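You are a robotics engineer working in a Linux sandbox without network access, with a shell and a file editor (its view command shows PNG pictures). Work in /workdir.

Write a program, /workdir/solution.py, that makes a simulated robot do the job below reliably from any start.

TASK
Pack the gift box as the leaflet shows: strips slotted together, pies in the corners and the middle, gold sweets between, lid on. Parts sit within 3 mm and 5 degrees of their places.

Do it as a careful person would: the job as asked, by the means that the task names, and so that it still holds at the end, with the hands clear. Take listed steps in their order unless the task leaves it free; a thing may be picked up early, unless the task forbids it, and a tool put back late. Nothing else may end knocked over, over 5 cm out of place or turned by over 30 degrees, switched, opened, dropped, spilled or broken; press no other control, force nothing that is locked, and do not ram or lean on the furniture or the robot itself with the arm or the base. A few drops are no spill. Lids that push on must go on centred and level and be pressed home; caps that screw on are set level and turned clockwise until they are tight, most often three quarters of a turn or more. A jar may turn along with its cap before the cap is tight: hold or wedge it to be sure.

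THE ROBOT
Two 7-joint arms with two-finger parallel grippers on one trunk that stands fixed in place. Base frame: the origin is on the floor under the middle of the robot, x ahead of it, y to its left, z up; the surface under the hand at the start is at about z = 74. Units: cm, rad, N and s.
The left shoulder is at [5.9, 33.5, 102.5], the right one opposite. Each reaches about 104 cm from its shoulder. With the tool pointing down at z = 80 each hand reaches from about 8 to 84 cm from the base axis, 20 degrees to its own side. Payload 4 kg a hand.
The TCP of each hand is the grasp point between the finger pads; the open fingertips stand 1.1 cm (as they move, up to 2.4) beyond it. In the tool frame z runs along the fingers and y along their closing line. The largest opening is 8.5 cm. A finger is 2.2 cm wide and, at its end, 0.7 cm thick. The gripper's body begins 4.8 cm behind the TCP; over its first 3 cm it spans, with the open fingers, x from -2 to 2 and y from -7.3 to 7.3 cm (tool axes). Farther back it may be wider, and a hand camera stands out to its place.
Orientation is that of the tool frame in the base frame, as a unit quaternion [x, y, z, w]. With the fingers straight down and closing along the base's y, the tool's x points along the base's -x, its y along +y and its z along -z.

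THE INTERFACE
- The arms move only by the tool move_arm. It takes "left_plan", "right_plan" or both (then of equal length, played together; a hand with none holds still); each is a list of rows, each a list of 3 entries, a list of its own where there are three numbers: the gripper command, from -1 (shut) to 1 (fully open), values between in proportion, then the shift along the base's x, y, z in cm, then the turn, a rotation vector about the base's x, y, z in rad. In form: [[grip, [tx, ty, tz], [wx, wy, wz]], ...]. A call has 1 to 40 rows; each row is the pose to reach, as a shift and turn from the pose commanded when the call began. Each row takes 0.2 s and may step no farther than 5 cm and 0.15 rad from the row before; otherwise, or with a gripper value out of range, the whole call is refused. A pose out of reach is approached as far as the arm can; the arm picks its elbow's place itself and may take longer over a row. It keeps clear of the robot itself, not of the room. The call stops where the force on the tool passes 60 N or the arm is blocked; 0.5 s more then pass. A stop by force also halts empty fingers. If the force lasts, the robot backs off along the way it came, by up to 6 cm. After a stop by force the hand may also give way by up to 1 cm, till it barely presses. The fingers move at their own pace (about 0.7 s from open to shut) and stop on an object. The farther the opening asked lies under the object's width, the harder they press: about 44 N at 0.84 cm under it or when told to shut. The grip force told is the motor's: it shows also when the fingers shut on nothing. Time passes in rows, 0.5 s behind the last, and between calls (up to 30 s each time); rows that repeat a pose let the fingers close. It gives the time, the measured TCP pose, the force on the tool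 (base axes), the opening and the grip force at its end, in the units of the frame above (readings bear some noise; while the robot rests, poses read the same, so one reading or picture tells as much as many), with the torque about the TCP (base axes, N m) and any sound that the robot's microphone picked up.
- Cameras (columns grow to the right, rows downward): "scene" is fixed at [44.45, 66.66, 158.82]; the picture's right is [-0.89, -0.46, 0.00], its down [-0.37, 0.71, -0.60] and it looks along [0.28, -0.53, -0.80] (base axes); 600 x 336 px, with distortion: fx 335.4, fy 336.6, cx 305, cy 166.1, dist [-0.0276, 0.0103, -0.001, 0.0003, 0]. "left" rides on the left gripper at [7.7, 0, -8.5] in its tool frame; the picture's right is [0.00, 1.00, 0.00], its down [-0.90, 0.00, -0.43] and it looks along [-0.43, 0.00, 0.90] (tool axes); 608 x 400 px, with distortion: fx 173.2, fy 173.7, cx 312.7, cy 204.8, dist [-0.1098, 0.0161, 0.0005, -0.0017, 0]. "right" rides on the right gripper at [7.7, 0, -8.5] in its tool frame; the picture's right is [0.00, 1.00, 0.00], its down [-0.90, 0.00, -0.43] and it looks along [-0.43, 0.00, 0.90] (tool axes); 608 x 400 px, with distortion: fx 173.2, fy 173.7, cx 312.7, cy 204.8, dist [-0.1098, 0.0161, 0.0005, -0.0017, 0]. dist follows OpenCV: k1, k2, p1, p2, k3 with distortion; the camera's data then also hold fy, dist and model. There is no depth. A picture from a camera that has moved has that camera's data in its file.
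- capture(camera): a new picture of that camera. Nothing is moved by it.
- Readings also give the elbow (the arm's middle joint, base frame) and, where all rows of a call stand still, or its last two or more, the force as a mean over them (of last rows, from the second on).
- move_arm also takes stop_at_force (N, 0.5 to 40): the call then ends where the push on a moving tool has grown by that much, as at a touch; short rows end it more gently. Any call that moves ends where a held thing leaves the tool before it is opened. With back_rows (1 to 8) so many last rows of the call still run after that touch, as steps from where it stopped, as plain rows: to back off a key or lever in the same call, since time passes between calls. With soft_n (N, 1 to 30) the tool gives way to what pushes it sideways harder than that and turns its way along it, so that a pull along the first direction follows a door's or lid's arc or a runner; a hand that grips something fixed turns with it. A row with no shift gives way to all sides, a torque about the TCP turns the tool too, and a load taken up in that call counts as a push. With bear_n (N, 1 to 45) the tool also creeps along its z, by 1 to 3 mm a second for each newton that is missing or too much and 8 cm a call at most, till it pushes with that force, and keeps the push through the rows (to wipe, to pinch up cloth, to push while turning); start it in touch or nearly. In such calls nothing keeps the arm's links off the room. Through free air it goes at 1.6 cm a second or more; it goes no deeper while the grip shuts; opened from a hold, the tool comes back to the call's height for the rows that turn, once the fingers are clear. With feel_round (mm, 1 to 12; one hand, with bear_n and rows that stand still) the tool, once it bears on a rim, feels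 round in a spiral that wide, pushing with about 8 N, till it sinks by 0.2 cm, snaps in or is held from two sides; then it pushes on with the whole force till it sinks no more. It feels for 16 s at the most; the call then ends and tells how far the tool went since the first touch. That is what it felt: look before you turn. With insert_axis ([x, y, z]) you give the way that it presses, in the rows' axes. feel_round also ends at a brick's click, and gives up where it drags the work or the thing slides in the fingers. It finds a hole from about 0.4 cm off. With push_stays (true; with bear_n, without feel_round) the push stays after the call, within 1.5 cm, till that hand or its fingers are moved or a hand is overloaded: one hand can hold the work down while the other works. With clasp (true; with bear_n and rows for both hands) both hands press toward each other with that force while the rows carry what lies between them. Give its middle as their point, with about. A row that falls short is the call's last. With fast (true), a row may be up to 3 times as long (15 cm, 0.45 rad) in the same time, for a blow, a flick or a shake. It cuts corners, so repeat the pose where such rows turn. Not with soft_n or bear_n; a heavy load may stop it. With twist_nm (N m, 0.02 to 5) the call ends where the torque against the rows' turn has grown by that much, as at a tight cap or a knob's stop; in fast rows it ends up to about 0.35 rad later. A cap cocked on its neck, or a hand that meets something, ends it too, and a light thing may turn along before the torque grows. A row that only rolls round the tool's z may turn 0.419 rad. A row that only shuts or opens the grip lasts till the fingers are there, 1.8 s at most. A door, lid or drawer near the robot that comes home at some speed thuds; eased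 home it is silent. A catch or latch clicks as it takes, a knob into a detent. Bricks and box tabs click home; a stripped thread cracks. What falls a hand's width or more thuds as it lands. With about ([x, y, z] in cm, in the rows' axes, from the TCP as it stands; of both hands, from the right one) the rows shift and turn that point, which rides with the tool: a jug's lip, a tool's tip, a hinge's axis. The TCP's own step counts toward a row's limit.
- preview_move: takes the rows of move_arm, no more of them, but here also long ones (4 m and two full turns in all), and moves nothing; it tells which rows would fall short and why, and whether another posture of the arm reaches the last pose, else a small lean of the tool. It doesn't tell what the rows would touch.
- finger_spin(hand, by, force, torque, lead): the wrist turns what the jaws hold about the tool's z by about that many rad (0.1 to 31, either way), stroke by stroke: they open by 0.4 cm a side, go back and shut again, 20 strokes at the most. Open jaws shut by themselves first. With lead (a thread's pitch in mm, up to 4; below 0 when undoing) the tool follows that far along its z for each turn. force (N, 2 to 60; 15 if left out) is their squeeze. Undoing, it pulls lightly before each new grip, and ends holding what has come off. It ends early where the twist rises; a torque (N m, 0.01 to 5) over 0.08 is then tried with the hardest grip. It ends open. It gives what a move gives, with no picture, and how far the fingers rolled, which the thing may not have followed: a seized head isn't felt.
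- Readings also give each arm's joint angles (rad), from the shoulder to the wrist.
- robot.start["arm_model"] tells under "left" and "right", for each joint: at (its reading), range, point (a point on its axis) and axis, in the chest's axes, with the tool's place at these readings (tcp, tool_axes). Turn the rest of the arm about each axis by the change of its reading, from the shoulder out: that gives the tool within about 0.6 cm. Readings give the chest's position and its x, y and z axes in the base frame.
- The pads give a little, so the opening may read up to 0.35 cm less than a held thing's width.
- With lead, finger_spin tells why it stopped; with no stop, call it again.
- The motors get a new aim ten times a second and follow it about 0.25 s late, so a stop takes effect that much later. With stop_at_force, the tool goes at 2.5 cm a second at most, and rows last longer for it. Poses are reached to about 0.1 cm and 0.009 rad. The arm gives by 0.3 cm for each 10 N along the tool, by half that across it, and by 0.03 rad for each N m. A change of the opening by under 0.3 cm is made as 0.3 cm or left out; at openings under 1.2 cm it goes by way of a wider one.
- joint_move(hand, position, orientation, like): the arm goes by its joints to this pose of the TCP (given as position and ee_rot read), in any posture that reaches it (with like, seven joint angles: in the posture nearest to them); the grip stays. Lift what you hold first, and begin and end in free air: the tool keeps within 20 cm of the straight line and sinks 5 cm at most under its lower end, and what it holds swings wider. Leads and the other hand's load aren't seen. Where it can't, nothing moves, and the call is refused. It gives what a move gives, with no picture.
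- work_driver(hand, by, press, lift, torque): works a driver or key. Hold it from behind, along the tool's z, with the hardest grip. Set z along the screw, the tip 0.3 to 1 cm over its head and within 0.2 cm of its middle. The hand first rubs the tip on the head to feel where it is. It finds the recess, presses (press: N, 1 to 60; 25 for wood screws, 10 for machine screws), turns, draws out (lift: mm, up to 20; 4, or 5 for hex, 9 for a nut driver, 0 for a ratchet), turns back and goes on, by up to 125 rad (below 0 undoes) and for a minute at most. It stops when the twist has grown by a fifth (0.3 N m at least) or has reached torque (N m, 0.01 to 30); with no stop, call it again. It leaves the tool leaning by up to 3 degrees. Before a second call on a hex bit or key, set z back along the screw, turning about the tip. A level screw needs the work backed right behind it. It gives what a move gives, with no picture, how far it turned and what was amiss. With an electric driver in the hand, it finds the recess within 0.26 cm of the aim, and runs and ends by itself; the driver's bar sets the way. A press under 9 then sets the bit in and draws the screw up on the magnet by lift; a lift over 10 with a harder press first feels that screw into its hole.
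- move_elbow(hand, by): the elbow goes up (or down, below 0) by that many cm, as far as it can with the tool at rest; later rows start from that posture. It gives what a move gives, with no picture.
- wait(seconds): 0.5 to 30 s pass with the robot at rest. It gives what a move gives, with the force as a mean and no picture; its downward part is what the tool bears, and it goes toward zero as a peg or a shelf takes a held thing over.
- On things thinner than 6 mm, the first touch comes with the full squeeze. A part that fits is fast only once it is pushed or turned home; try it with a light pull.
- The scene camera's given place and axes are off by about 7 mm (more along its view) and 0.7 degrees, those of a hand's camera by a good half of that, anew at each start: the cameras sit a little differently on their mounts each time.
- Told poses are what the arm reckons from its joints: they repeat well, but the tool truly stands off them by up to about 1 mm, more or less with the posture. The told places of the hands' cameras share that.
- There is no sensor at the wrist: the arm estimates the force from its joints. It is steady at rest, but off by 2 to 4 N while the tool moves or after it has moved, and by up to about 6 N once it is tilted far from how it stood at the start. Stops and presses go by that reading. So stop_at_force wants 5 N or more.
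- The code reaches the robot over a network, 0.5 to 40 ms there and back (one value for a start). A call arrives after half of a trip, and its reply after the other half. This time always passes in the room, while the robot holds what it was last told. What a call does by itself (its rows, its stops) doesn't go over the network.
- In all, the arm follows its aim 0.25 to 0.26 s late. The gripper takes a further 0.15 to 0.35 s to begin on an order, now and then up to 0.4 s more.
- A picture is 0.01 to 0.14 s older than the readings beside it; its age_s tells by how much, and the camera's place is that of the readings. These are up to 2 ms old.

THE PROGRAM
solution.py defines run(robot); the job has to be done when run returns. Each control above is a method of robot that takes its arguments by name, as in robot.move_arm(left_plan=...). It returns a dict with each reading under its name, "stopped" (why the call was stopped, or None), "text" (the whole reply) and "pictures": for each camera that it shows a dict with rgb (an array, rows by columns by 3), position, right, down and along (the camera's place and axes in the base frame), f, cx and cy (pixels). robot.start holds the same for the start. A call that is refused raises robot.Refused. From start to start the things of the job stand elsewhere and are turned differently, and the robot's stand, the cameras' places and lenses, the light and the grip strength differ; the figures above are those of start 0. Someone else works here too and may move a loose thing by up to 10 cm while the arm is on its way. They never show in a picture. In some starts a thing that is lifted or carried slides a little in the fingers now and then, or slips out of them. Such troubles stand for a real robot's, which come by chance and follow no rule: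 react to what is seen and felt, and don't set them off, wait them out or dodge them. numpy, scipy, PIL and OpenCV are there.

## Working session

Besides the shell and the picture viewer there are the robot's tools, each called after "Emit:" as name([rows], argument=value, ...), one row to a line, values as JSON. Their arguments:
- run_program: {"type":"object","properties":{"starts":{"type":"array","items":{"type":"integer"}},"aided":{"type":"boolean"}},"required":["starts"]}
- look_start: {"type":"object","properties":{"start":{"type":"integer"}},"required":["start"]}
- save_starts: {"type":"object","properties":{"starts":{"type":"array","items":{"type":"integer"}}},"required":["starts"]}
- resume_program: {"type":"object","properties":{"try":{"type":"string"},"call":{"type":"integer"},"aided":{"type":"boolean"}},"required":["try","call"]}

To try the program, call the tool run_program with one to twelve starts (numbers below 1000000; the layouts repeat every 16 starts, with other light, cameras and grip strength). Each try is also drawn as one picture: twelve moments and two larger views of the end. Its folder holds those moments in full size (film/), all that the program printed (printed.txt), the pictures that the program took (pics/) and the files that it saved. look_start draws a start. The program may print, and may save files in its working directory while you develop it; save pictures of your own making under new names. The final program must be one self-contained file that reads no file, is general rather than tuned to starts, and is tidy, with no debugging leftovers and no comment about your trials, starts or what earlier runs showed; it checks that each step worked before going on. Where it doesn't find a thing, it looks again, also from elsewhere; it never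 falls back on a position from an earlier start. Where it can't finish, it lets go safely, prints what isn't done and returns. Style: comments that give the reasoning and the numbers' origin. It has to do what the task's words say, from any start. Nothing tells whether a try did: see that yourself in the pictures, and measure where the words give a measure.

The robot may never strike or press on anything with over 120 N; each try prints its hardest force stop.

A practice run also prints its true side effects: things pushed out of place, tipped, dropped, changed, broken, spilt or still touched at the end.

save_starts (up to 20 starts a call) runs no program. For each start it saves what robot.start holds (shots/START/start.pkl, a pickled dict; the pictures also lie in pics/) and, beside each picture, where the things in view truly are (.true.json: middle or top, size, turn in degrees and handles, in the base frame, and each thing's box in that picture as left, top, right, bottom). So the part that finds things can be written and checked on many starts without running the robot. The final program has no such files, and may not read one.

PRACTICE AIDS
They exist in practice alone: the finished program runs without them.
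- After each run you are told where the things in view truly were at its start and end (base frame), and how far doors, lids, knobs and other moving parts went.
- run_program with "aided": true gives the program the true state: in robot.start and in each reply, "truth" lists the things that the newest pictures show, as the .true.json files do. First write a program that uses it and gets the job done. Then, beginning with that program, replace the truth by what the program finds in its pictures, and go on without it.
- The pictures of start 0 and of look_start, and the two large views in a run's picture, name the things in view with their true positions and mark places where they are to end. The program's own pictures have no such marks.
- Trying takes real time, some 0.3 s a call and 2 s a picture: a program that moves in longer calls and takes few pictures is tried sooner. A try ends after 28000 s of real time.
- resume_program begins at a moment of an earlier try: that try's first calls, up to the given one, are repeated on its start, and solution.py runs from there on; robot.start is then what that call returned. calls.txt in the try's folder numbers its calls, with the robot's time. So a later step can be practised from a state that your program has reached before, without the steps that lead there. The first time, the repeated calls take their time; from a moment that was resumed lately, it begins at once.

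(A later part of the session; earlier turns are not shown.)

View /tmp/m0.png

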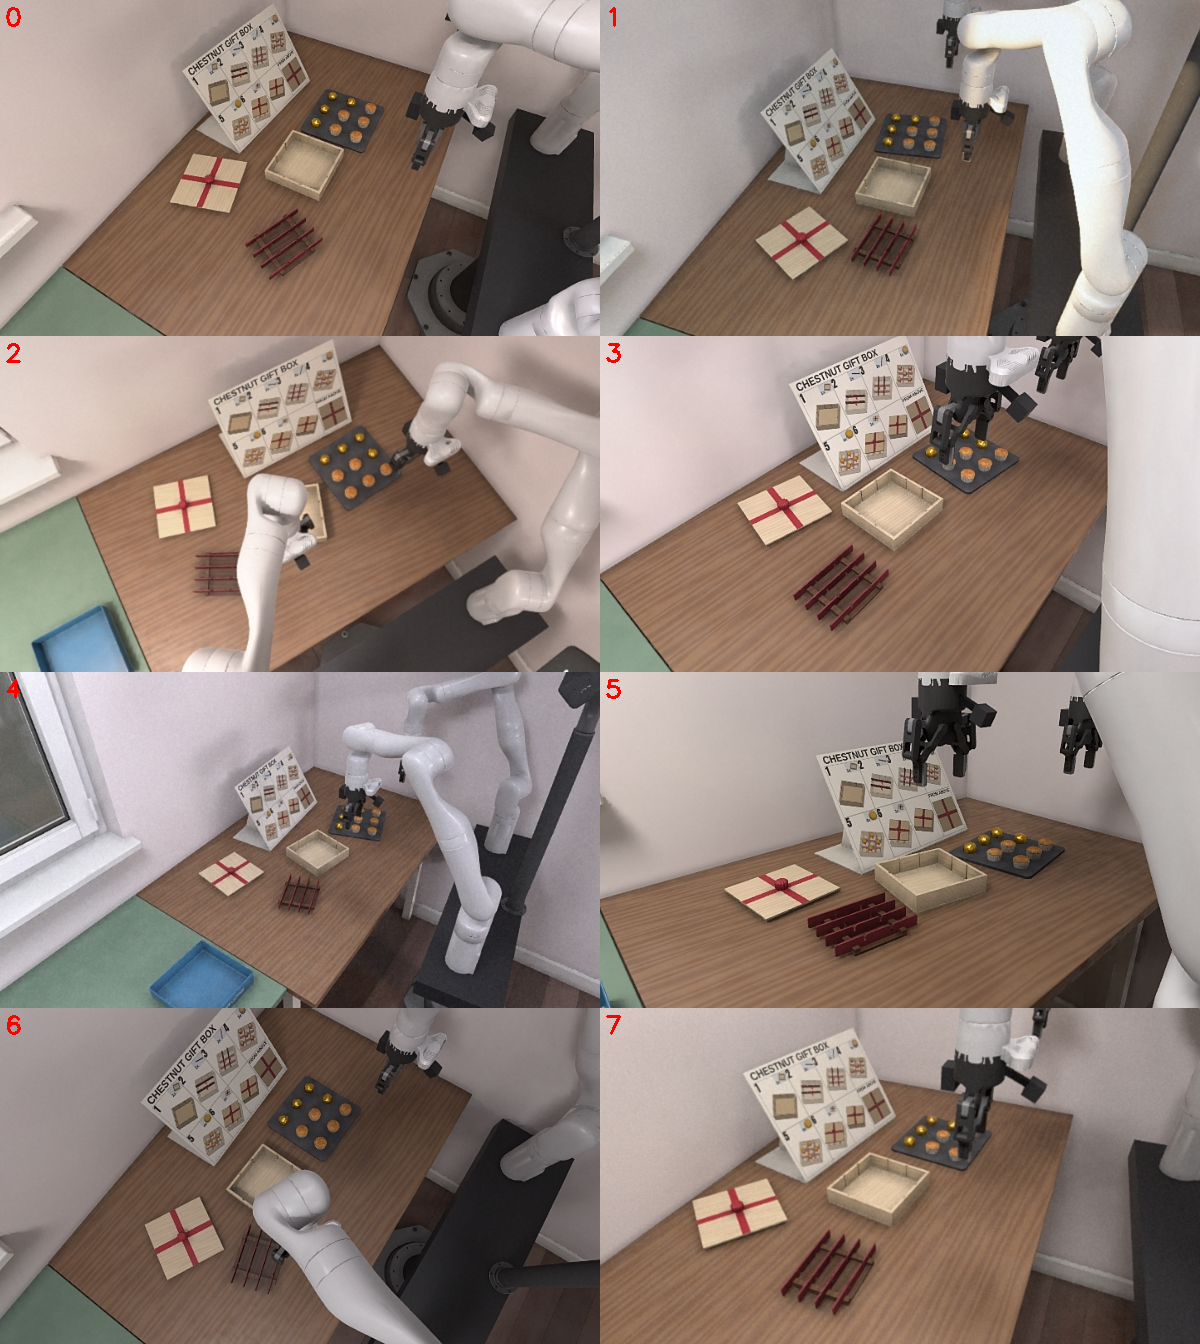

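View /tmp/m1.png

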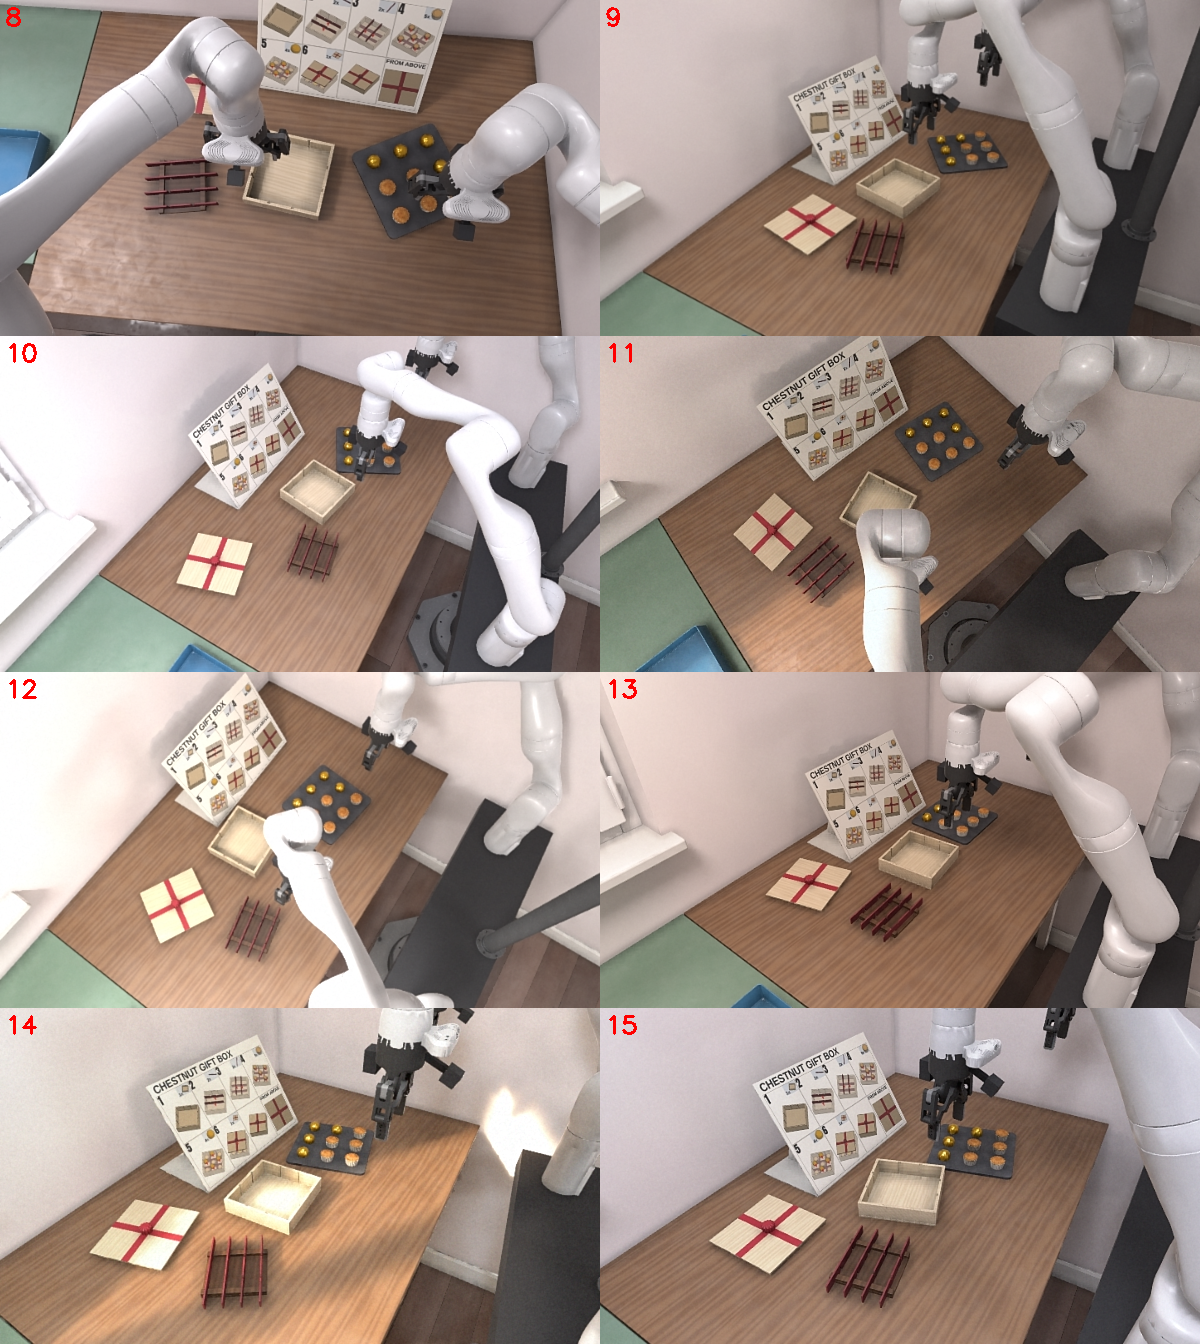

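```bash
cd /workdir; mkdir -p dev; cat > dev/base.py <<'EOF'
import numpy as np, pickle
from scipy.spatial.transform import Rotation as Rot
DOWN = Rot.from_quat([0,1,0,0])
class H:
    def __init__(s, robot):
        s.r=robot; s.last=robot.start; s.grip={'left':1.0,'right':1.0}; s.shots=[]
    def pose(s,h):
        return np.array(s.last[h+'_position'],float), Rot.from_quat(s.last[h+'_ee_rot'])
    def go(s,h,p,R=None,grip=None,step=4.0,**kw):
        p0,R0=s.pose(h)
        if R is None: R=R0
        if grip is not None: s.grip[h]=grip
        d=np.array(p,float)-p0; w=(R*R0.inv()).as_rotvec()
        n=int(max(1,np.ceil(np.linalg.norm(d)/step),np.ceil(np.linalg.norm(w)/0.12)))
        rows=[[s.grip[h],(d*(i+1)/n).tolist(),(w*(i+1)/n).tolist()] for i in range(n)]
        s.last=s.r.move_arm(**{h+'_plan':rows},**kw)
        p1,R1=s.pose(h)
        print('go',h,np.round(p,2),'->',p1,'err',np.round(p1-p,2),np.round((R1*R.inv()).as_rotvec(),3),s.last['stopped'],s.last[h+'_wrist_force'],s.last[h+'_grip_width'],list(s.last.get('pictures',{}).keys()),s.last['time'])
        return s.last
    def shot(s,cam,tag=''):
        r=s.r.capture(camera=cam)
        s.shots.append((tag,cam,r))
        return r
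    def save(s):
        pickle.dump(s.shots,open('shots.pkl','wb'))
def ori(yaw=0,pitch=0,roll=0):
    return Rot.from_euler('z',yaw,degrees=True)*Rot.from_euler('y',-pitch,degrees=True)*Rot.from_euler('x',roll,degrees=True)*DOWN
def truth(robot,name):
    out=[];
    T=robot.start['truth']
    if isinstance(T,dict): T=T.get('things',T)
    return [t for t in T if name in t['name']]
EOF
cat > dev/e1.py <<'EOF'
def run(robot):
    print(robot.start['truth'])
    h=H(robot)
    print([m for m in dir(robot) if not m.startswith('_')])
    # leaflet
    h.go('right',[45,-45,105],ori())
    r=h.go('left',[60,-5,100],ori(0,35))
    print(r['text']); print(r.keys())
    r=h.shot('left','leaf'); print(r['text']); print(r.keys()); h.shot('scene')
    h.go('left',[69,-2,98],ori(0,35)); h.shot('left','leaf')
    h.go('left',[69,-15,98],ori(0,35)); h.shot('left','leaf')
    h.go('left',[66,-15,90],ori(0,35)); h.shot('left','leaf')
    h.go('left',[66,-2,90],ori(0,35)); h.shot('left','leaf'); h.shot('scene')
    h.go('left',[60,-2,92],ori(0,0)); h.shot('left','box')
    h.go('left',[66,-2.4,84],ori(0,0)); h.shot('left','box')
    h.go('left',[59,-2.4,82],ori(0,0)); h.shot('left','box')
    h.go('left',[59,-2.4,90],ori(0,0))
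    h.go('left',[62,19,90],ori(0,0)); h.shot('left','rack')
    h.go('left',[60,19,81],ori(0,0)); h.shot('left','rack')
    h.go('left',[48,20,81],ori(0,25)); h.shot('left','rack')
    h.go('left',[58,19,81],ori(-99,0)); h.shot('left','rack')
    h.go('left',[58,19,88],ori(0,0))
    h.go('left',[78,24,84],ori(0,0)); h.shot('left','lid')
    h.go('left',[70,24,81],ori(0,25)); h.shot('left','lid')
    h.go('left',[60,24,95],ori(0,0))
    h.go('right',[66,-31,88],ori()); h.shot('right','tray')
    h.go('right',[61,-31,81],ori()); h.shot('right','tray')
    h.go('right',[52,-31,81],ori(0,25)); h.shot('right','tray')
    h.save()
EOF
cat dev/base.py dev/e1.py > solution.py
```

```text
(no output)
```

Emit:
run_program(starts=[1], aided=true)

```text
start 1: the program ran to its end; ended at 40 s after 40 calls; force stops 0; side effects: none; picture: runs/003_start1/film.png
truly, at the start (base frame, cm): wooden gift box middle [59.3, -2.4, 76.1], turned -93.0 degrees; slotted card strip middle [50.3, 20.2, 75.7], turned -99.0 degrees; slotted card strip middle [53.8, 19.6, 75.7], turned -99.0 degrees; slotted card strip middle [57.4, 19.1, 75.7], turned -99.0 degrees; slotted card strip middle [61.0, 18.5, 75.7], turned -99.0 degrees; little pie middle [53.3, -24.4, 76.2], turned -84.0 degrees; foil wrapped sweet middle [61.9, -38.0, 76.1], turned -47.0 degrees; little pie middle [54.0, -31.6, 76.2], turned -10.0 degrees; foil wrapped sweet middle [67.6, -23.0, 76.1], turned 27.0 degrees; little pie middle [54.7, -38.7, 76.2], turned 64.0 degrees; foil wrapped sweet middle [68.3, -30.1, 76.1], turned 101.0 degrees; little pie middle [60.5, -23.7, 76.2], turned 138.0 degrees; foil wrapped sweet middle [69.1, -37.3, 76.1], turned 175.0 degrees; little pie middle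 [61.2, -30.9, 76.2], turned -148.0 degrees; gift box lid middle [78.0, 23.9, 75.5], turned -120.0 degrees; slate board middle [61.2, -30.9, 74.4], turned -84.0 degrees
truly, at the end (base frame, cm): wooden gift box middle [59.3, -2.4, 76.1], turned -93.0 degrees; slotted card strip middle [50.3, 20.2, 75.7], turned -99.0 degrees; slotted card strip middle [53.8, 19.6, 75.7], turned -99.0 degrees; slotted card strip middle [57.4, 19.1, 75.7], turned -99.0 degrees; slotted card strip middle [61.0, 18.5, 75.7], turned -99.0 degrees; little pie middle [53.3, -24.4, 76.2], turned -84.0 degrees; foil wrapped sweet middle [61.9, -38.0, 76.1], turned -47.0 degrees; little pie middle [54.0, -31.6, 76.2], turned -10.0 degrees; foil wrapped sweet middle [67.6, -23.0, 76.1], turned 27.0 degrees; little pie middle [54.7, -38.7, 76.2], turned 64.0 degrees; foil wrapped sweet middle [68.3, -30.1, 76.1], turned 101.0 degrees; little pie middle [60.5, -23.7, 76.2], turned 138.0 degrees; foil wrapped sweet middle [69.1, -37.3, 76.1], turned 175.0 degrees; little pie middle [61.2, -30.9, 76.2], turned -148.0 degrees; gift box lid middle [78.0, 23.9, 75.5], turned -120.0 degrees; slate board middle [61.2, -30.9, 74.4], turned -84.0 degrees
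st axes', 'truth', 'pictures'])
taken
dict_keys(['stopped', 'text', 'taken', 'truth', 'pictures'])
go left [69 -2 98] -> [69.06 -2.   97.95] err [ 0.06  0.   -0.05] [-0.003  0.002 -0.005] None [-1.5, -0.1, -0.3] 8.52 [] 4.2
go left [ 69 -15  98] -> [ 68.94 -14.94  98.  ] err [-0.06  0.06  0.  ] [ 0.001 -0.    -0.002] None [-1.2, -0.5, -1.1] 8.52 [] 5.6
go left [ 66 -15  90] -> [ 66.03 -15.02  90.13] err [ 0.03 -0.02  0.13] [ 0.001 -0.003 -0.002] None [-1.1, 0.5, 1.0] 8.52 [] 6.7
go left [66 -2 90] -> [65.93 -2.06 89.97] err [-0.07 -0.06 -0.03] [-0.003 -0.003  0.003] None [-1.6, -0.5, -0.5] 8.52 [] 8.1
go left [60 -2 92] -> [60.03 -1.95 92.05] err [0.03 0.05 0.05] [0.002 0.004 0.006] None [-0.4, -0.8, -0.4] 8.52 [] 9.9
go left [66.  -2.4 84. ] -> [66.02 -2.43 83.9 ] err [ 0.02 -0.03 -0.1 ] [ 0.002  0.004 -0.006] None [-1.3, 0.1, -0.1] 8.52 [] 11.1
go left [59.  -2.4 82. ] -> [58.99 -2.34 82.12] err [-0.01  0.06  0.12] [ 0.002 -0.006  0.004] None [-1.4, 0.0, -1.0] 8.52 [] 12.1
go left [59.  -2.4 90. ] -> [59.05 -2.39 89.93] err [ 0.05  0.01 -0.07] [-0.006  0.002 -0.004] None [-2.1, 0.8, -0.5] 8.52 [] 13.1
go left [62 19 90] -> [61.9  18.9  90.01] err [-0.1  -0.1   0.01] [ 0.     0.002 -0.006] None [-0.8, -1.1, -0.4] 8.52 [] 14.8
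go left [60 19 81] -> [60.06 19.09 81.  ] err [0.06 0.09 0.  ] [0.002 0.    0.004] None [-1.7, 0.3, 0.1] 8.52 [] 16.0
go left [48 20 81] -> [47.94 20.   80.99] err [-0.06  0.   -0.01] [-0.001 -0.001  0.004] None [-1.9, 0.9, -0.3] 8.52 [] 17.8
go left [58 19 81] -> [58.08 18.98 80.95] err [ 0.08 -0.02 -0.05] [-0.003  0.    -0.004] None [-1.7, -0.4, -1.3] 8.52 [] 22.9
go left [58 19 88] -> [58.01 18.97 88.01] err [ 0.01 -0.03  0.01] [0.002 0.    0.008] None [-1.7, 0.9, -0.6] 8.52 [] 26.4
go left [78 24 84] -> [77.89 24.09 83.97] err [-0.11  0.09 -0.03] [0.002 0.    0.   ] None [-1.7, 0.5, -0.3] 8.52 [] 28.8
go left [70 24 81] -> [70.04 23.89 81.06] err [ 0.04 -0.11  0.06] [-0.002  0.005 -0.009] None [-1.5, -0.1, -0.8] 8.52 [] 31.2
go left [60 24 95] -> [60.03 24.03 95.04] err [0.03 0.03 0.04] [ 0.006 -0.006  0.008] None [-2.2, -0.8, 0.9] 8.52 [] 32.9
go right [ 66 -31  88] -> [ 66.06 -31.06  88.08] err [ 0.06 -0.06  0.08] [ 0.     0.002 -0.004] None [-1.7, 0.1, -0.2] 8.52 [] 35.8
go right [ 61 -31  81] -> [ 61.   -30.92  80.91] err [ 0.    0.08 -0.09] [-0.002  0.002 -0.004] None [-1.1, 1.7, -1.7] 8.52 [] 37.7
go right [ 52 -31  81] -> [ 52.03 -30.98  81.02] err [0.03 0.02 0.02] [ 0.003 -0.005  0.007] None [-1.4, 1.0, 0.1] 8.52 [] 39.5
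```

```bash
cd /workdir; ls runs/003_start1 runs/003_start1/pics runs/003_start1/film; cut -c1-1500 runs/003_start1/printed.txt | head -40; head -20 runs/003_start1/calls.txt | cut -c1-300
```

```text
runs/003_start1:
calls.txt
film
film.png
pics
printed.txt
shots.pkl
solution.py

runs/003_start1/film:
00_0s.png
01_3s.png
02_3s.png
03_8s.png
04_8s.png
05_15s.png
06_15s.png
07_23s.png
08_29s.png
09_36s.png
10_36s.png
11_40s.png

runs/003_start1/pics:
000_left.json
000_left.png
000_right.json
000_right.png
000_scene.json
000_scene.png
003_left.json
003_left.png
004_scene.json
004_scene.png
006_left.json
006_left.png
008_left.json
008_left.png
010_left.json
010_left.png
013_left.json
013_left.png
014_scene.json
014_scene.png
016_left.json
016_left.png
018_left.json
018_left.png
020_left.json
020_left.png
024_left.json
024_left.png
026_left.json
026_left.png
028_left.json
028_left.png
031_left.json
031_left.png
035_left.json
035_left.png
037_left.json
037_left.png
041_right.json
041_right.png
043_right.json
043_right.png
045_right.json
045_right.png
[{'name': 'wooden gift box', 'centre': [59.3, -2.4, 76.1], 'size': [18.0, 18.0, 4.2], 'yaw': -93.0, 'tilt': 0, 'foot_top_z': [74.0, 78.2]}, {'name': 'slotted card strip', 'centre': [50.3, 20.2, 75.7], 'size': [17.1, 0.3, 2.2], 'yaw': -99.0, 'tilt': 0, 'foot_top_z': [74.6, 76.8]}, {'name': 'slotted card strip', 'centre': [53.8, 19.6, 75.7], 'size': [17.1, 0.3, 2.2], 'yaw': -99.0, 'tilt': 0, 'foot_top_z': [74.6, 76.8]}, {'name': 'slotted card strip', 'centre': [57.4, 19.1, 75.7], 'size': [17.1, 0.3, 2.2], 'yaw': -99.0, 'tilt': 180, 'foot_top_z': [74.6, 76.8]}, {'name': 'slotted card strip', 'centre': [61.0, 18.5, 75.7], 'size': [17.1, 0.3, 2.2], 'yaw': -99.0, 'tilt': 180, 'foot_top_z': [74.6, 76.8]}, {'name': 'little pie', 'centre':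 [53.3, -24.4, 76.2], 'size': [4.0, 4.0, 2.7], 'yaw': -84.0, 'tilt': 0, 'foot_top_z': [74.8, 77.5]}, {'name': 'foil wrapped sweet', 'centre': [61.9, -38.0, 76.1], 'size': [3.5, 3.5, 2.6], 'yaw': -47.0, 'tilt': 0, 'foot_top_z': [74.8, 77.4]}, {'name': 'little pie', 'centre': [54.0, -31.6, 76.2], 'size': [4.0, 4.0, 2.7], 'yaw': -10.0, 'tilt': 0, 'foot_top_z': [74.8, 77.5]}, {'name': 'foil wrapped sweet', 'centre': [67.6, -23.0, 76.1], 'size': [3.5, 3.5, 2.6], 'yaw': 27.0, 'tilt': 0, 'foot_top_z': [74.8, 77.4]}, {'name': 'little pie', 'centre': [54.7, -38.7, 76.2], 'size': [4.0, 4.0, 2.7], 'yaw': 64.0, 'tilt': 0, 'foot_top_z': [74.8, 77.5]}, {'name': 'foil wrapped sweet', 'centre': [68.3, -30.1, 76.1], 'size': [3.5, 3.5, 2.6], 'yaw': 101.0, 'tilt': 0, '
['Refused', 'start']
go right [ 45 -45 105] -> [ 44.91 -45.03 105.07] err [-0.09 -0.03  0.07] [ 0.002 -0.004  0.002] None [0.2, 0.8, 0.3] 8.52 [] 1.1
go left [ 60  -5 100] -> [59.97 -5.05 99.98] err [-0.03 -0.05 -0.02] [ 0.003 -0.     0.003] None [0.4, 1.0, -1.6] 8.52 [] 3.0
time: 3.0
left_position: [59.97, -5.05, 99.98]
left_ee_rot: [-0.001, 0.954, 0.002, 0.301]
left_wrist_force: [0.4, 1.0, -1.6]
left_wrist_torque: [0.04, -0.26, -0.33]
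left_grip_width: 8.52
left_grasp_force: 0.1
left_joint angles: [0.698, 0.606, -0.188, 1.363, 0.74, 0.88, 1.909]
left_elbow: [24.59, 18.1, 137.21]
right_position: [44.95, -44.99, 105.02]
right_ee_rot: [-0.002, 1.0, -0.001, 0.001]
right_wrist_force: [0.5, 1.2, 0.8]
right_wrist_torque: [-0.2, 0.03, -0.14]
right_grip_width: 8.52
right_grasp_force: 0.0
right_joint angles: [0.539, 0.4, 1.22, 1.59, -0.379, 1.415, -2.426]
right_elbow: [20.98, -25.1, 141.0]
left joints allow a turn about the tool's z of: [1.222, -6.109]
chest position: [-0.0, 0.01, 102.49]
chest axes: [[1.0, 0.0, 0.0], [0.0, 1.0, 0.0], [0.0, 0.0, 1.0]]
dict_keys(['stopped', 'text', 'time', 'left_position', 'left_ee_rot', 'left_wrist_force', 'left_wrist_torque', 'left_grip_width', 'left_grasp_force', 'left_joint angles', 'left_elbow', 'right_position', 'right_ee_rot', 'right_wrist_force', 'right_wrist_torque', 'right_grip_width', 'right_grasp_force', 'right_joint angles', 'right_elbow', "left joints allow a turn about the tool's z of", 'chest position', 'chest axes', 'truth', 'pictures'])
taken
dict_keys(['stopped', 'text', 'taken', 'truth', 'pictures'])
go left [69 -2 98] -> [69.06 -2.   97.95] err [ 0.06  0.   -0.05] [-0.003  0.002 -0.005] None [-1.5, -0.1, -0.3] 8.52 [] 4.2
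go left [ 69 -15  98] -> [ 68.94 -14.94  98.  ] err [-0.06  0.06  0.  ] [ 0.001 -0.    -0.002] None [-1.2, -0.5, -1.1] 8.52 [] 5.6
go left [ 66 -15  90] -> [ 66.03 -15.02  90.13] err [ 0.03 -0.02  0.13] [ 0.001 -0.003 -0.002] None [-1.1, 0.5, 1.0] 8.52 [] 6.7
go left [66 -2 90] -> [65.93 -2.06 89.97] err [-0.07 -0.06 -0.03] [-0.003 -0.003  0.003] None [-1.6, -0.5, -0.5] 8.52 [] 8.1
go left [60 -2 92] -> [60.03 -1.95 92.05] err [0.03 0.05 0.05] [0.002 0.004 0.006] None [-0.4, -0.8, -0.4] 8.52 [] 9.9
go left [66.  -2.4 84. ] -> [66.02 -2.43 83.9 ] err [ 0.02 -0.03 -0.1 ] [ 0.002  0.004 -0.006] None [-1.3, 0.1, -0.1] 8.52 [] 11.1
go left [59.  -2.4 82. ] -> [58.99 -2.34 82.12] err [-0.01  0.06  0.12] [ 0.002 -0.006  0.004] None [-1.4, 0.0, -1.0] 8.52 [] 12.1
go left [59.  -2.4 90. ] -> [59.05 -2.39 89.93] err [ 0.05  0.01 -0.07] [-0.006  0.002 -0.004] None [-2.1, 0.8, -0.5] 8.52 [] 13.1
go left [62 19 90] -> [61.9  18.9  90.01] err [-0.1  -0.1   0.01] [ 0.     0.002 -0.006] None [-0.8, -1.1, -0.4] 8.52 [] 14.8
go left [60 19 81] -> [60.06 19.09 81.  ] err [0.06 0.09 0.  ] [0.002 0.    0.004] None [-1.7, 0.3, 0.1] 8.52 [] 16.0
go left [48 20 81] -> [47.94 20.   80.99] err [-0.06  0.   -0.01] [-0.001 -0.001  0.004] None [-1.9, 0.9, -0.3] 8.52 [] 17.8
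go left [58 19 81] -> [58.08 18.98 80.95] err [ 0.08 -0.02 -0.05] [-0.003  0.    -0.004] None [-1.7, -0.4, -1.3] 8.52 [] 22.9
go left [58 19 88] -> [58.01 18.97 88.01] err [ 0.01 -0.03  0.01] [0.002 0.    0.008] None [-1.7, 0.9, -0.6] 8.52 [] 26.4
1 1.1 s move_arm
2 3.0 s move_arm
3 3.0 s capture
4 3.1 s capture
5 4.2 s move_arm
6 4.2 s capture
7 5.6 s move_arm
8 5.6 s capture
9 6.7 s move_arm
10 6.8 s capture
11 8.1 s move_arm
12 8.1 s capture
13 8.2 s capture
14 9.9 s move_arm
15 9.9 s capture
16 11.1 s move_arm
17 11.1 s capture
18 12.1 s move_arm
19 12.1 s capture
20 13.1 s move_arm
```

View /workdir/runs/003_start1/film.png

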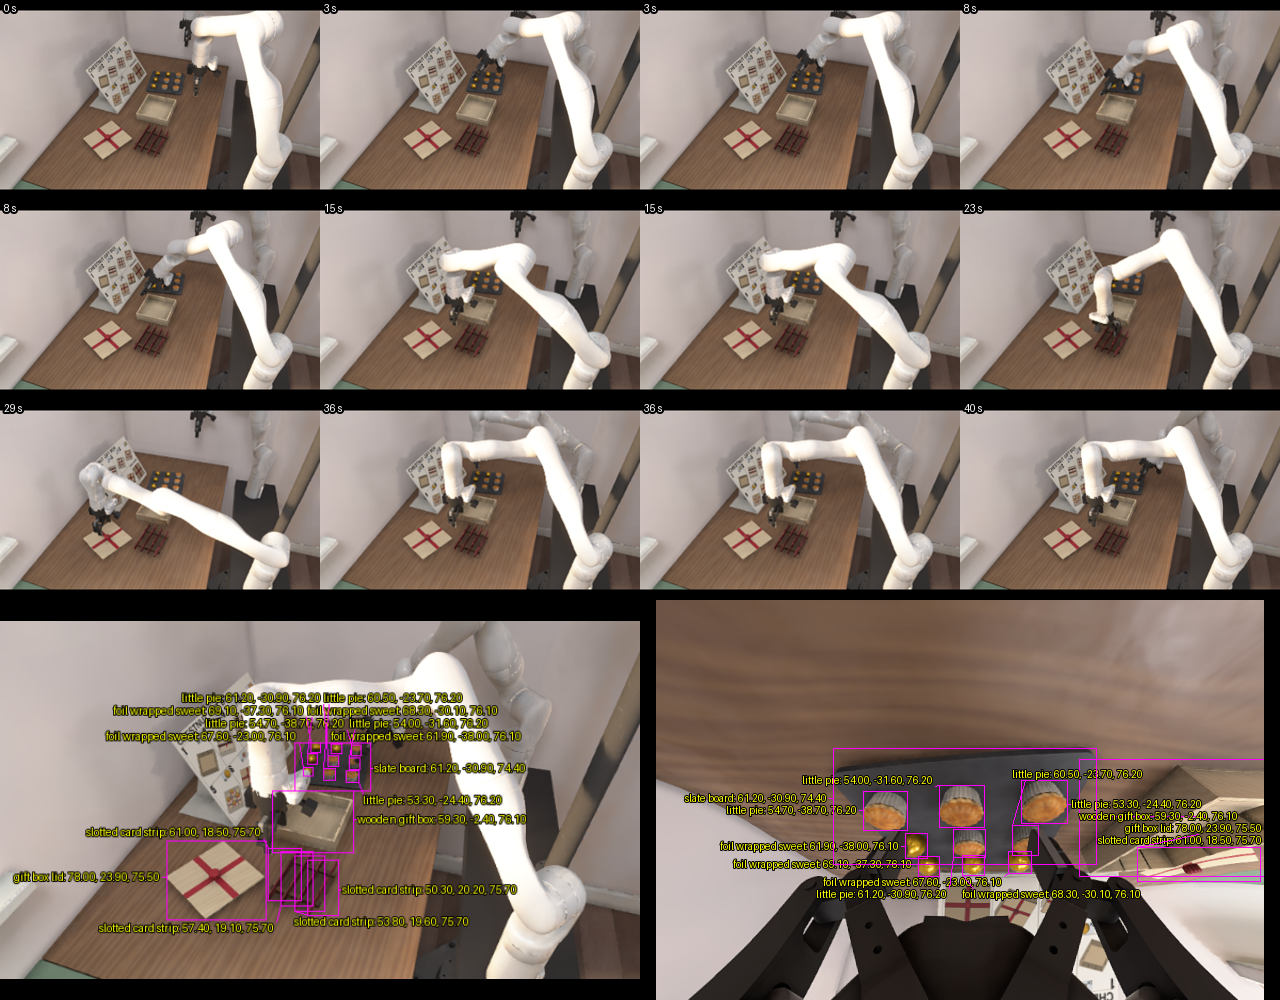

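```bash
cd /workdir; cat > dev/mont.py <<'EOF'
import sys, cv2, numpy as np
# usage: mont.py out cols scale rot files...
out,cols,scale,rot=sys.argv[1],int(sys.argv[2]),float(sys.argv[3]),int(sys.argv[4])
ims=[]
for f in sys.argv[5:]:
    im=cv2.imread(f)
    if rot: im=im[::-1,::-1].copy()
    im=cv2.resize(im,None,fx=scale,fy=scale,interpolation=cv2.INTER_CUBIC if scale>=1 else cv2.INTER_AREA)
    cv2.putText(im,f.split('/')[-1][:-4],(4,16),0,0.5,(0,255,255),1)
    ims.append(im)
h=max(i.shape[0] for i in ims); w=max(i.shape[1] for i in ims)
rows=(len(ims)+cols-1)//cols
M=np.zeros((rows*h,cols*w,3),np.uint8)
for k,im in enumerate(ims):
    M[(k//cols)*h:(k//cols)*h+im.shape[0],(k%cols)*w:(k%cols)*w+im.shape[1]]=im
cv2.imwrite(out,M)
EOF
P=runs/003_start1/pics; python3 dev/mont.py /tmp/a.png 2 1.5 1 $P/006_left.png $P/008_left.png $P/010_left.png $P/013_left.png;  python3 dev/mont.py /tmp/b.png 2 1.5 1 $P/018_left.png $P/020_left.png $P/026_left.png $P/028_left.png $P/031_left.png $P/037_left.png
```

```text
(no output)
```

View /tmp/a.png

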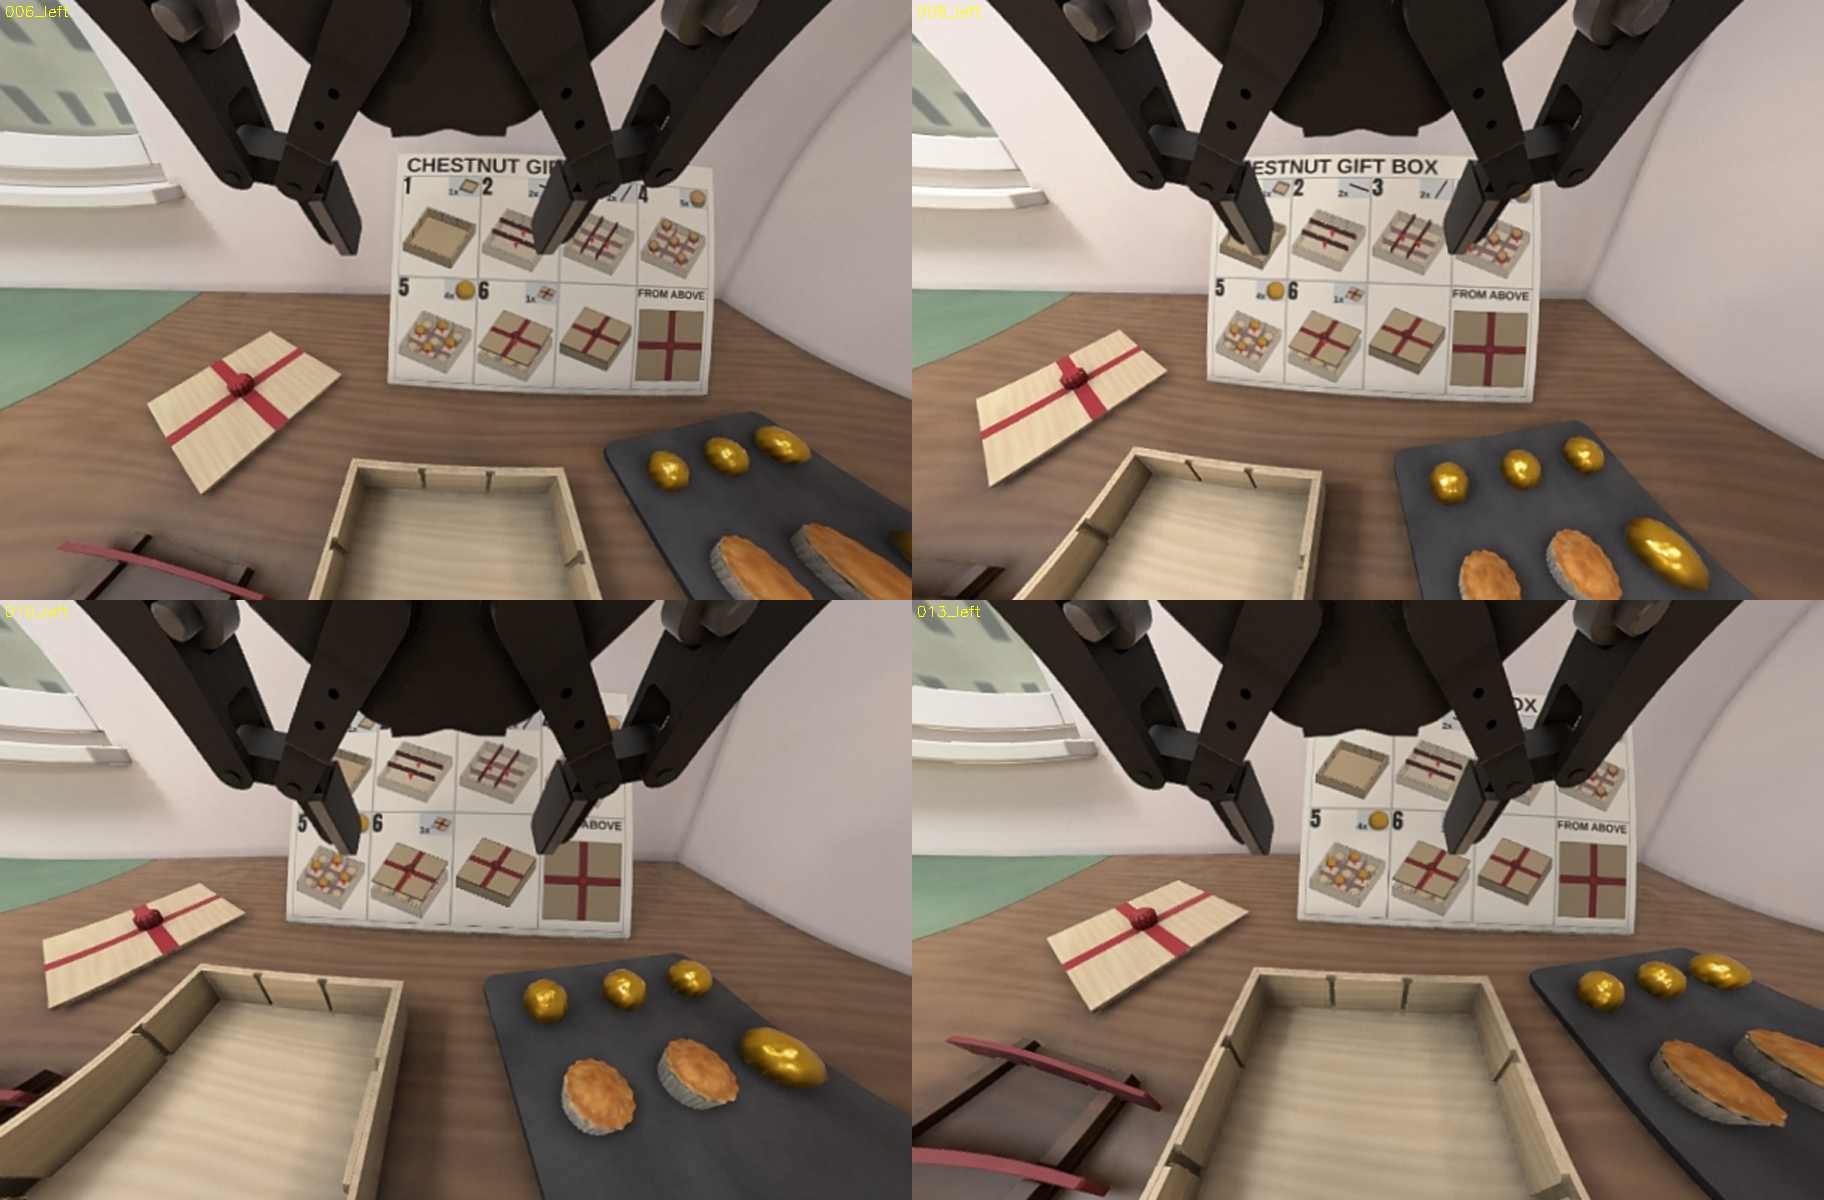

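View /tmp/b.png

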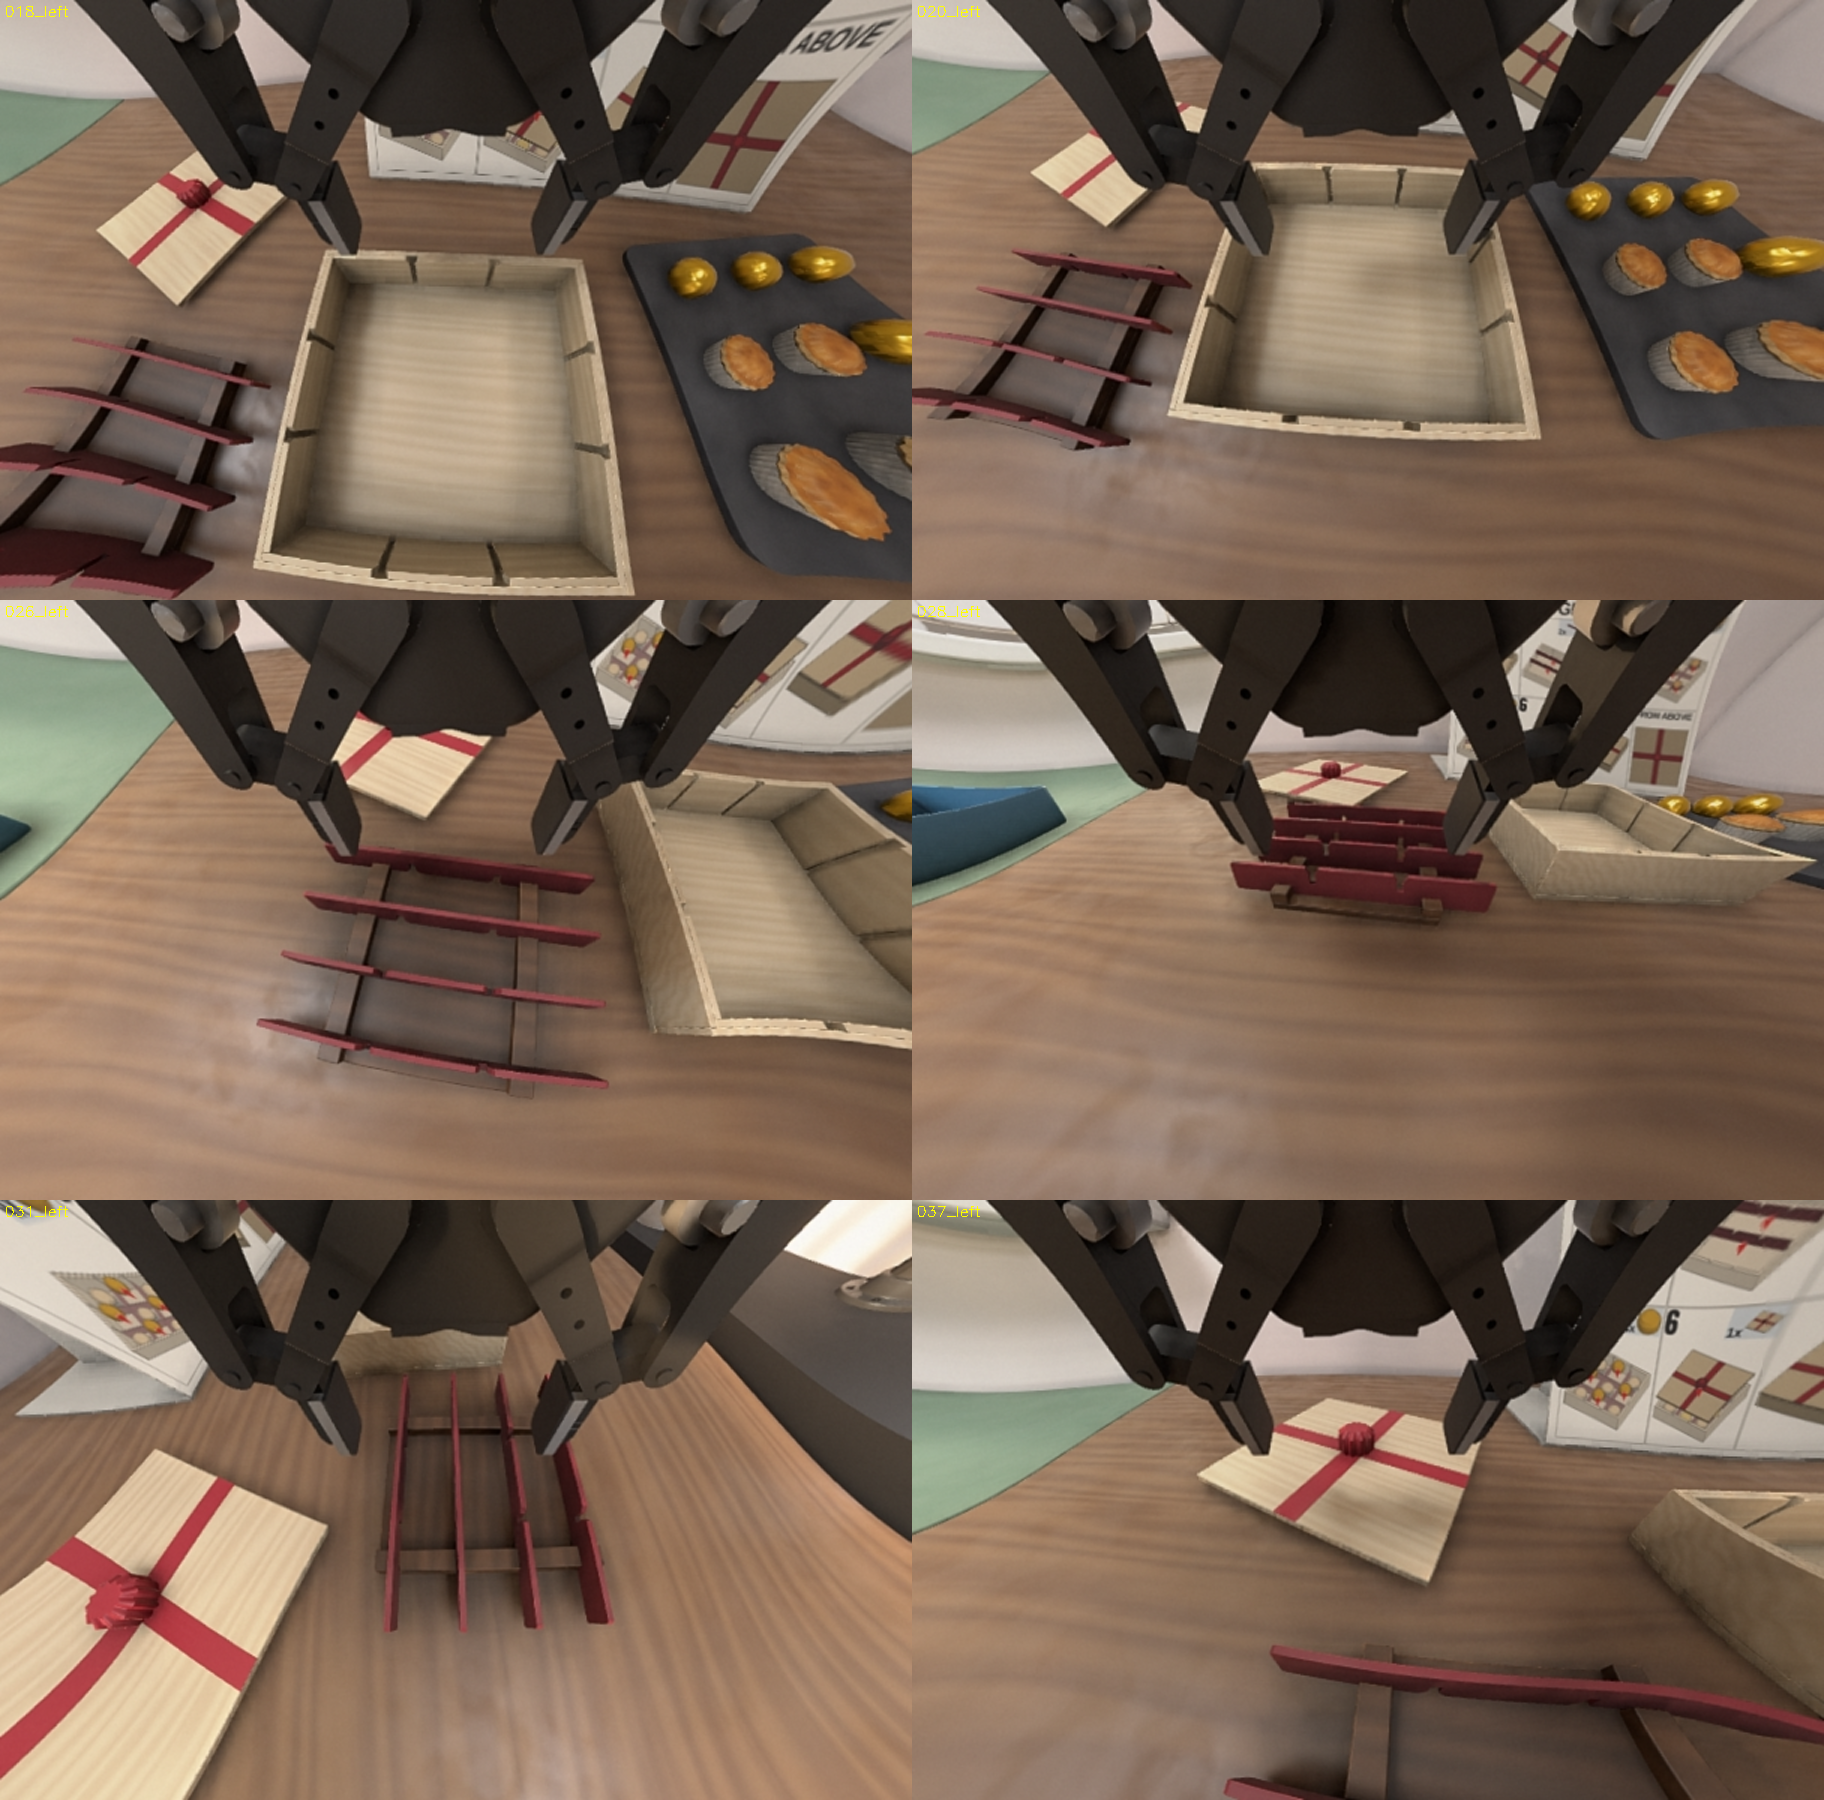

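```bash
cd /workdir; cat > dev/e2.py <<'EOF'
def run(robot):
    h=H(robot)
    h.go('right',[45,-38,105],ori())
    h.go('left',[66,-2.4,84],ori(0,0))
    def pr(tag,r):
        print(tag,r['time'],r['left_position'],np.round((Rot.from_quat(r['left_ee_rot'])*DOWN.inv()).as_rotvec(),3),r['left_wrist_force'],r['left_grip_width'],r['left_grasp_force'])
    for i in range(3): pr('wait',robot.wait(seconds=0.5))
    for i in range(4): pr('zero',robot.move_arm(left_plan=[[1,[0,0,0],[0,0,0]]]))
    for i in range(6): pr('+.02x',robot.move_arm(left_plan=[[1,[0.02,0,0],[0,0,0]]]))
    for i in range(6): pr('+.1y',robot.move_arm(left_plan=[[1,[0,0.1,0],[0,0,0]]]))
    for i in range(6): pr('-.1y',robot.move_arm(left_plan=[[1,[0,-0.1,0],[0,0,0]]]))
    for i in range(6): pr('-.5z',robot.move_arm(left_plan=[[1,[0,0,-0.5],[0,0,0]]]))
    for i in range(4): pr('+.003 rz',robot.move_arm(left_plan=[[1,[0,0,0],[0,0,0.003]]]))
    pr('up 3 w/ hold',robot.move_arm(left_plan=[[1,[0,0,3],[0,0,0]]]*6))
    for i in range(3): pr('wait',robot.wait(seconds=1))
    pr('hold',robot.move_arm(left_plan=[[1,[0,0,0],[0,0,0]]]*10))
    for g in [0.5,0,-0.1,-0.12,-0.2,-0.5,-0.8,-1,-0.8,-0.5,0,1]:
        h.last=robot.move_arm(left_plan=[[g,[0,0,0],[0,0,0]]]); pr('grip %g'%g,h.last)
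        if g in (0,-0.5,-1): h.shot('left','grip')
    # calibration views of the box
    for yaw,pitch,roll,p in [(0,0,0,[66,-2.4,84]),(0,0,0,[67,-2.4,92]),(0,25,0,[60,-2.4,84]),(0,-20,0,[72,-2.4,88]),(45,0,0,[64,2.4,84]),(90,0,0,[59.3,4.6,84]),(90,20,0,[59.3,0,84]),(-45,0,0,[64,-7,84]),(-90,0,0,[59.3,-9,84]),(0,0,20,[66,-2.4,85]),(0,0,-20,[66,-2.4,85])]:
        h.go('left',p,ori(yaw,pitch,roll)); h.shot('left','box')
    # close views: camera low over the box
    def cam_at(c,R):
        return np.array(c)-R.apply([7.7,0,-8.5])
    h.go('left',[64,-2.4,90],ori(-3,0),grip=-1)
    for c,pitch in [([66.5,-2.8,87],0),([66.5,0,84.5],20),([66,0,83],40),([63,0.2,82.5],50)]:
        R=ori(-3,pitch); h.go('left',cam_at(c,R)+[0,0,0.5],R); h.shot('left','groove')
    h.go('left',[64,-2.4,92],ori(-3,0),grip=1)
    R=ori(-9,45); h.go('left',cam_at([42,21,90],R),R)
    for c,pitch in [([44,21,81],45),([45,23.7,80],55),([45,15,80],55)]:
        R=ori(-9,pitch); h.go('left',cam_at(c,R),R); h.shot('left','strip')
    R=ori(-30,55); h.go('left',cam_at([55,35,92],R),R)
    for c,pitch in [([62,34,81],55),([64,36,79],60)]:
        R=ori(-30,pitch); h.go('left',cam_at(c,R),R); h.shot('left','lid')
    h.go('left',[60,24,100],ori(0,0))
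    R=ori(0,55); h.go('right',cam_at([44,-31.6,92],R),R)
    for c,pitch in [([46,-31.6,80],55),([48,-31.6,79.5],60)]:
        R=ori(0,pitch); h.go('right',cam_at(c,R),R); h.shot('right','pie')
    R=ori(0,55); h.go('right',cam_at([48,-31.6,88],R),R)
    for c,pitch in [([63,-30.6,83],50),]:
        R=ori(0,pitch); h.go('right',cam_at(c,R),R); h.shot('right','sweet')
    h.save()
EOF
cat dev/base.py dev/e2.py > solution.py
```

```text
(no output)
```

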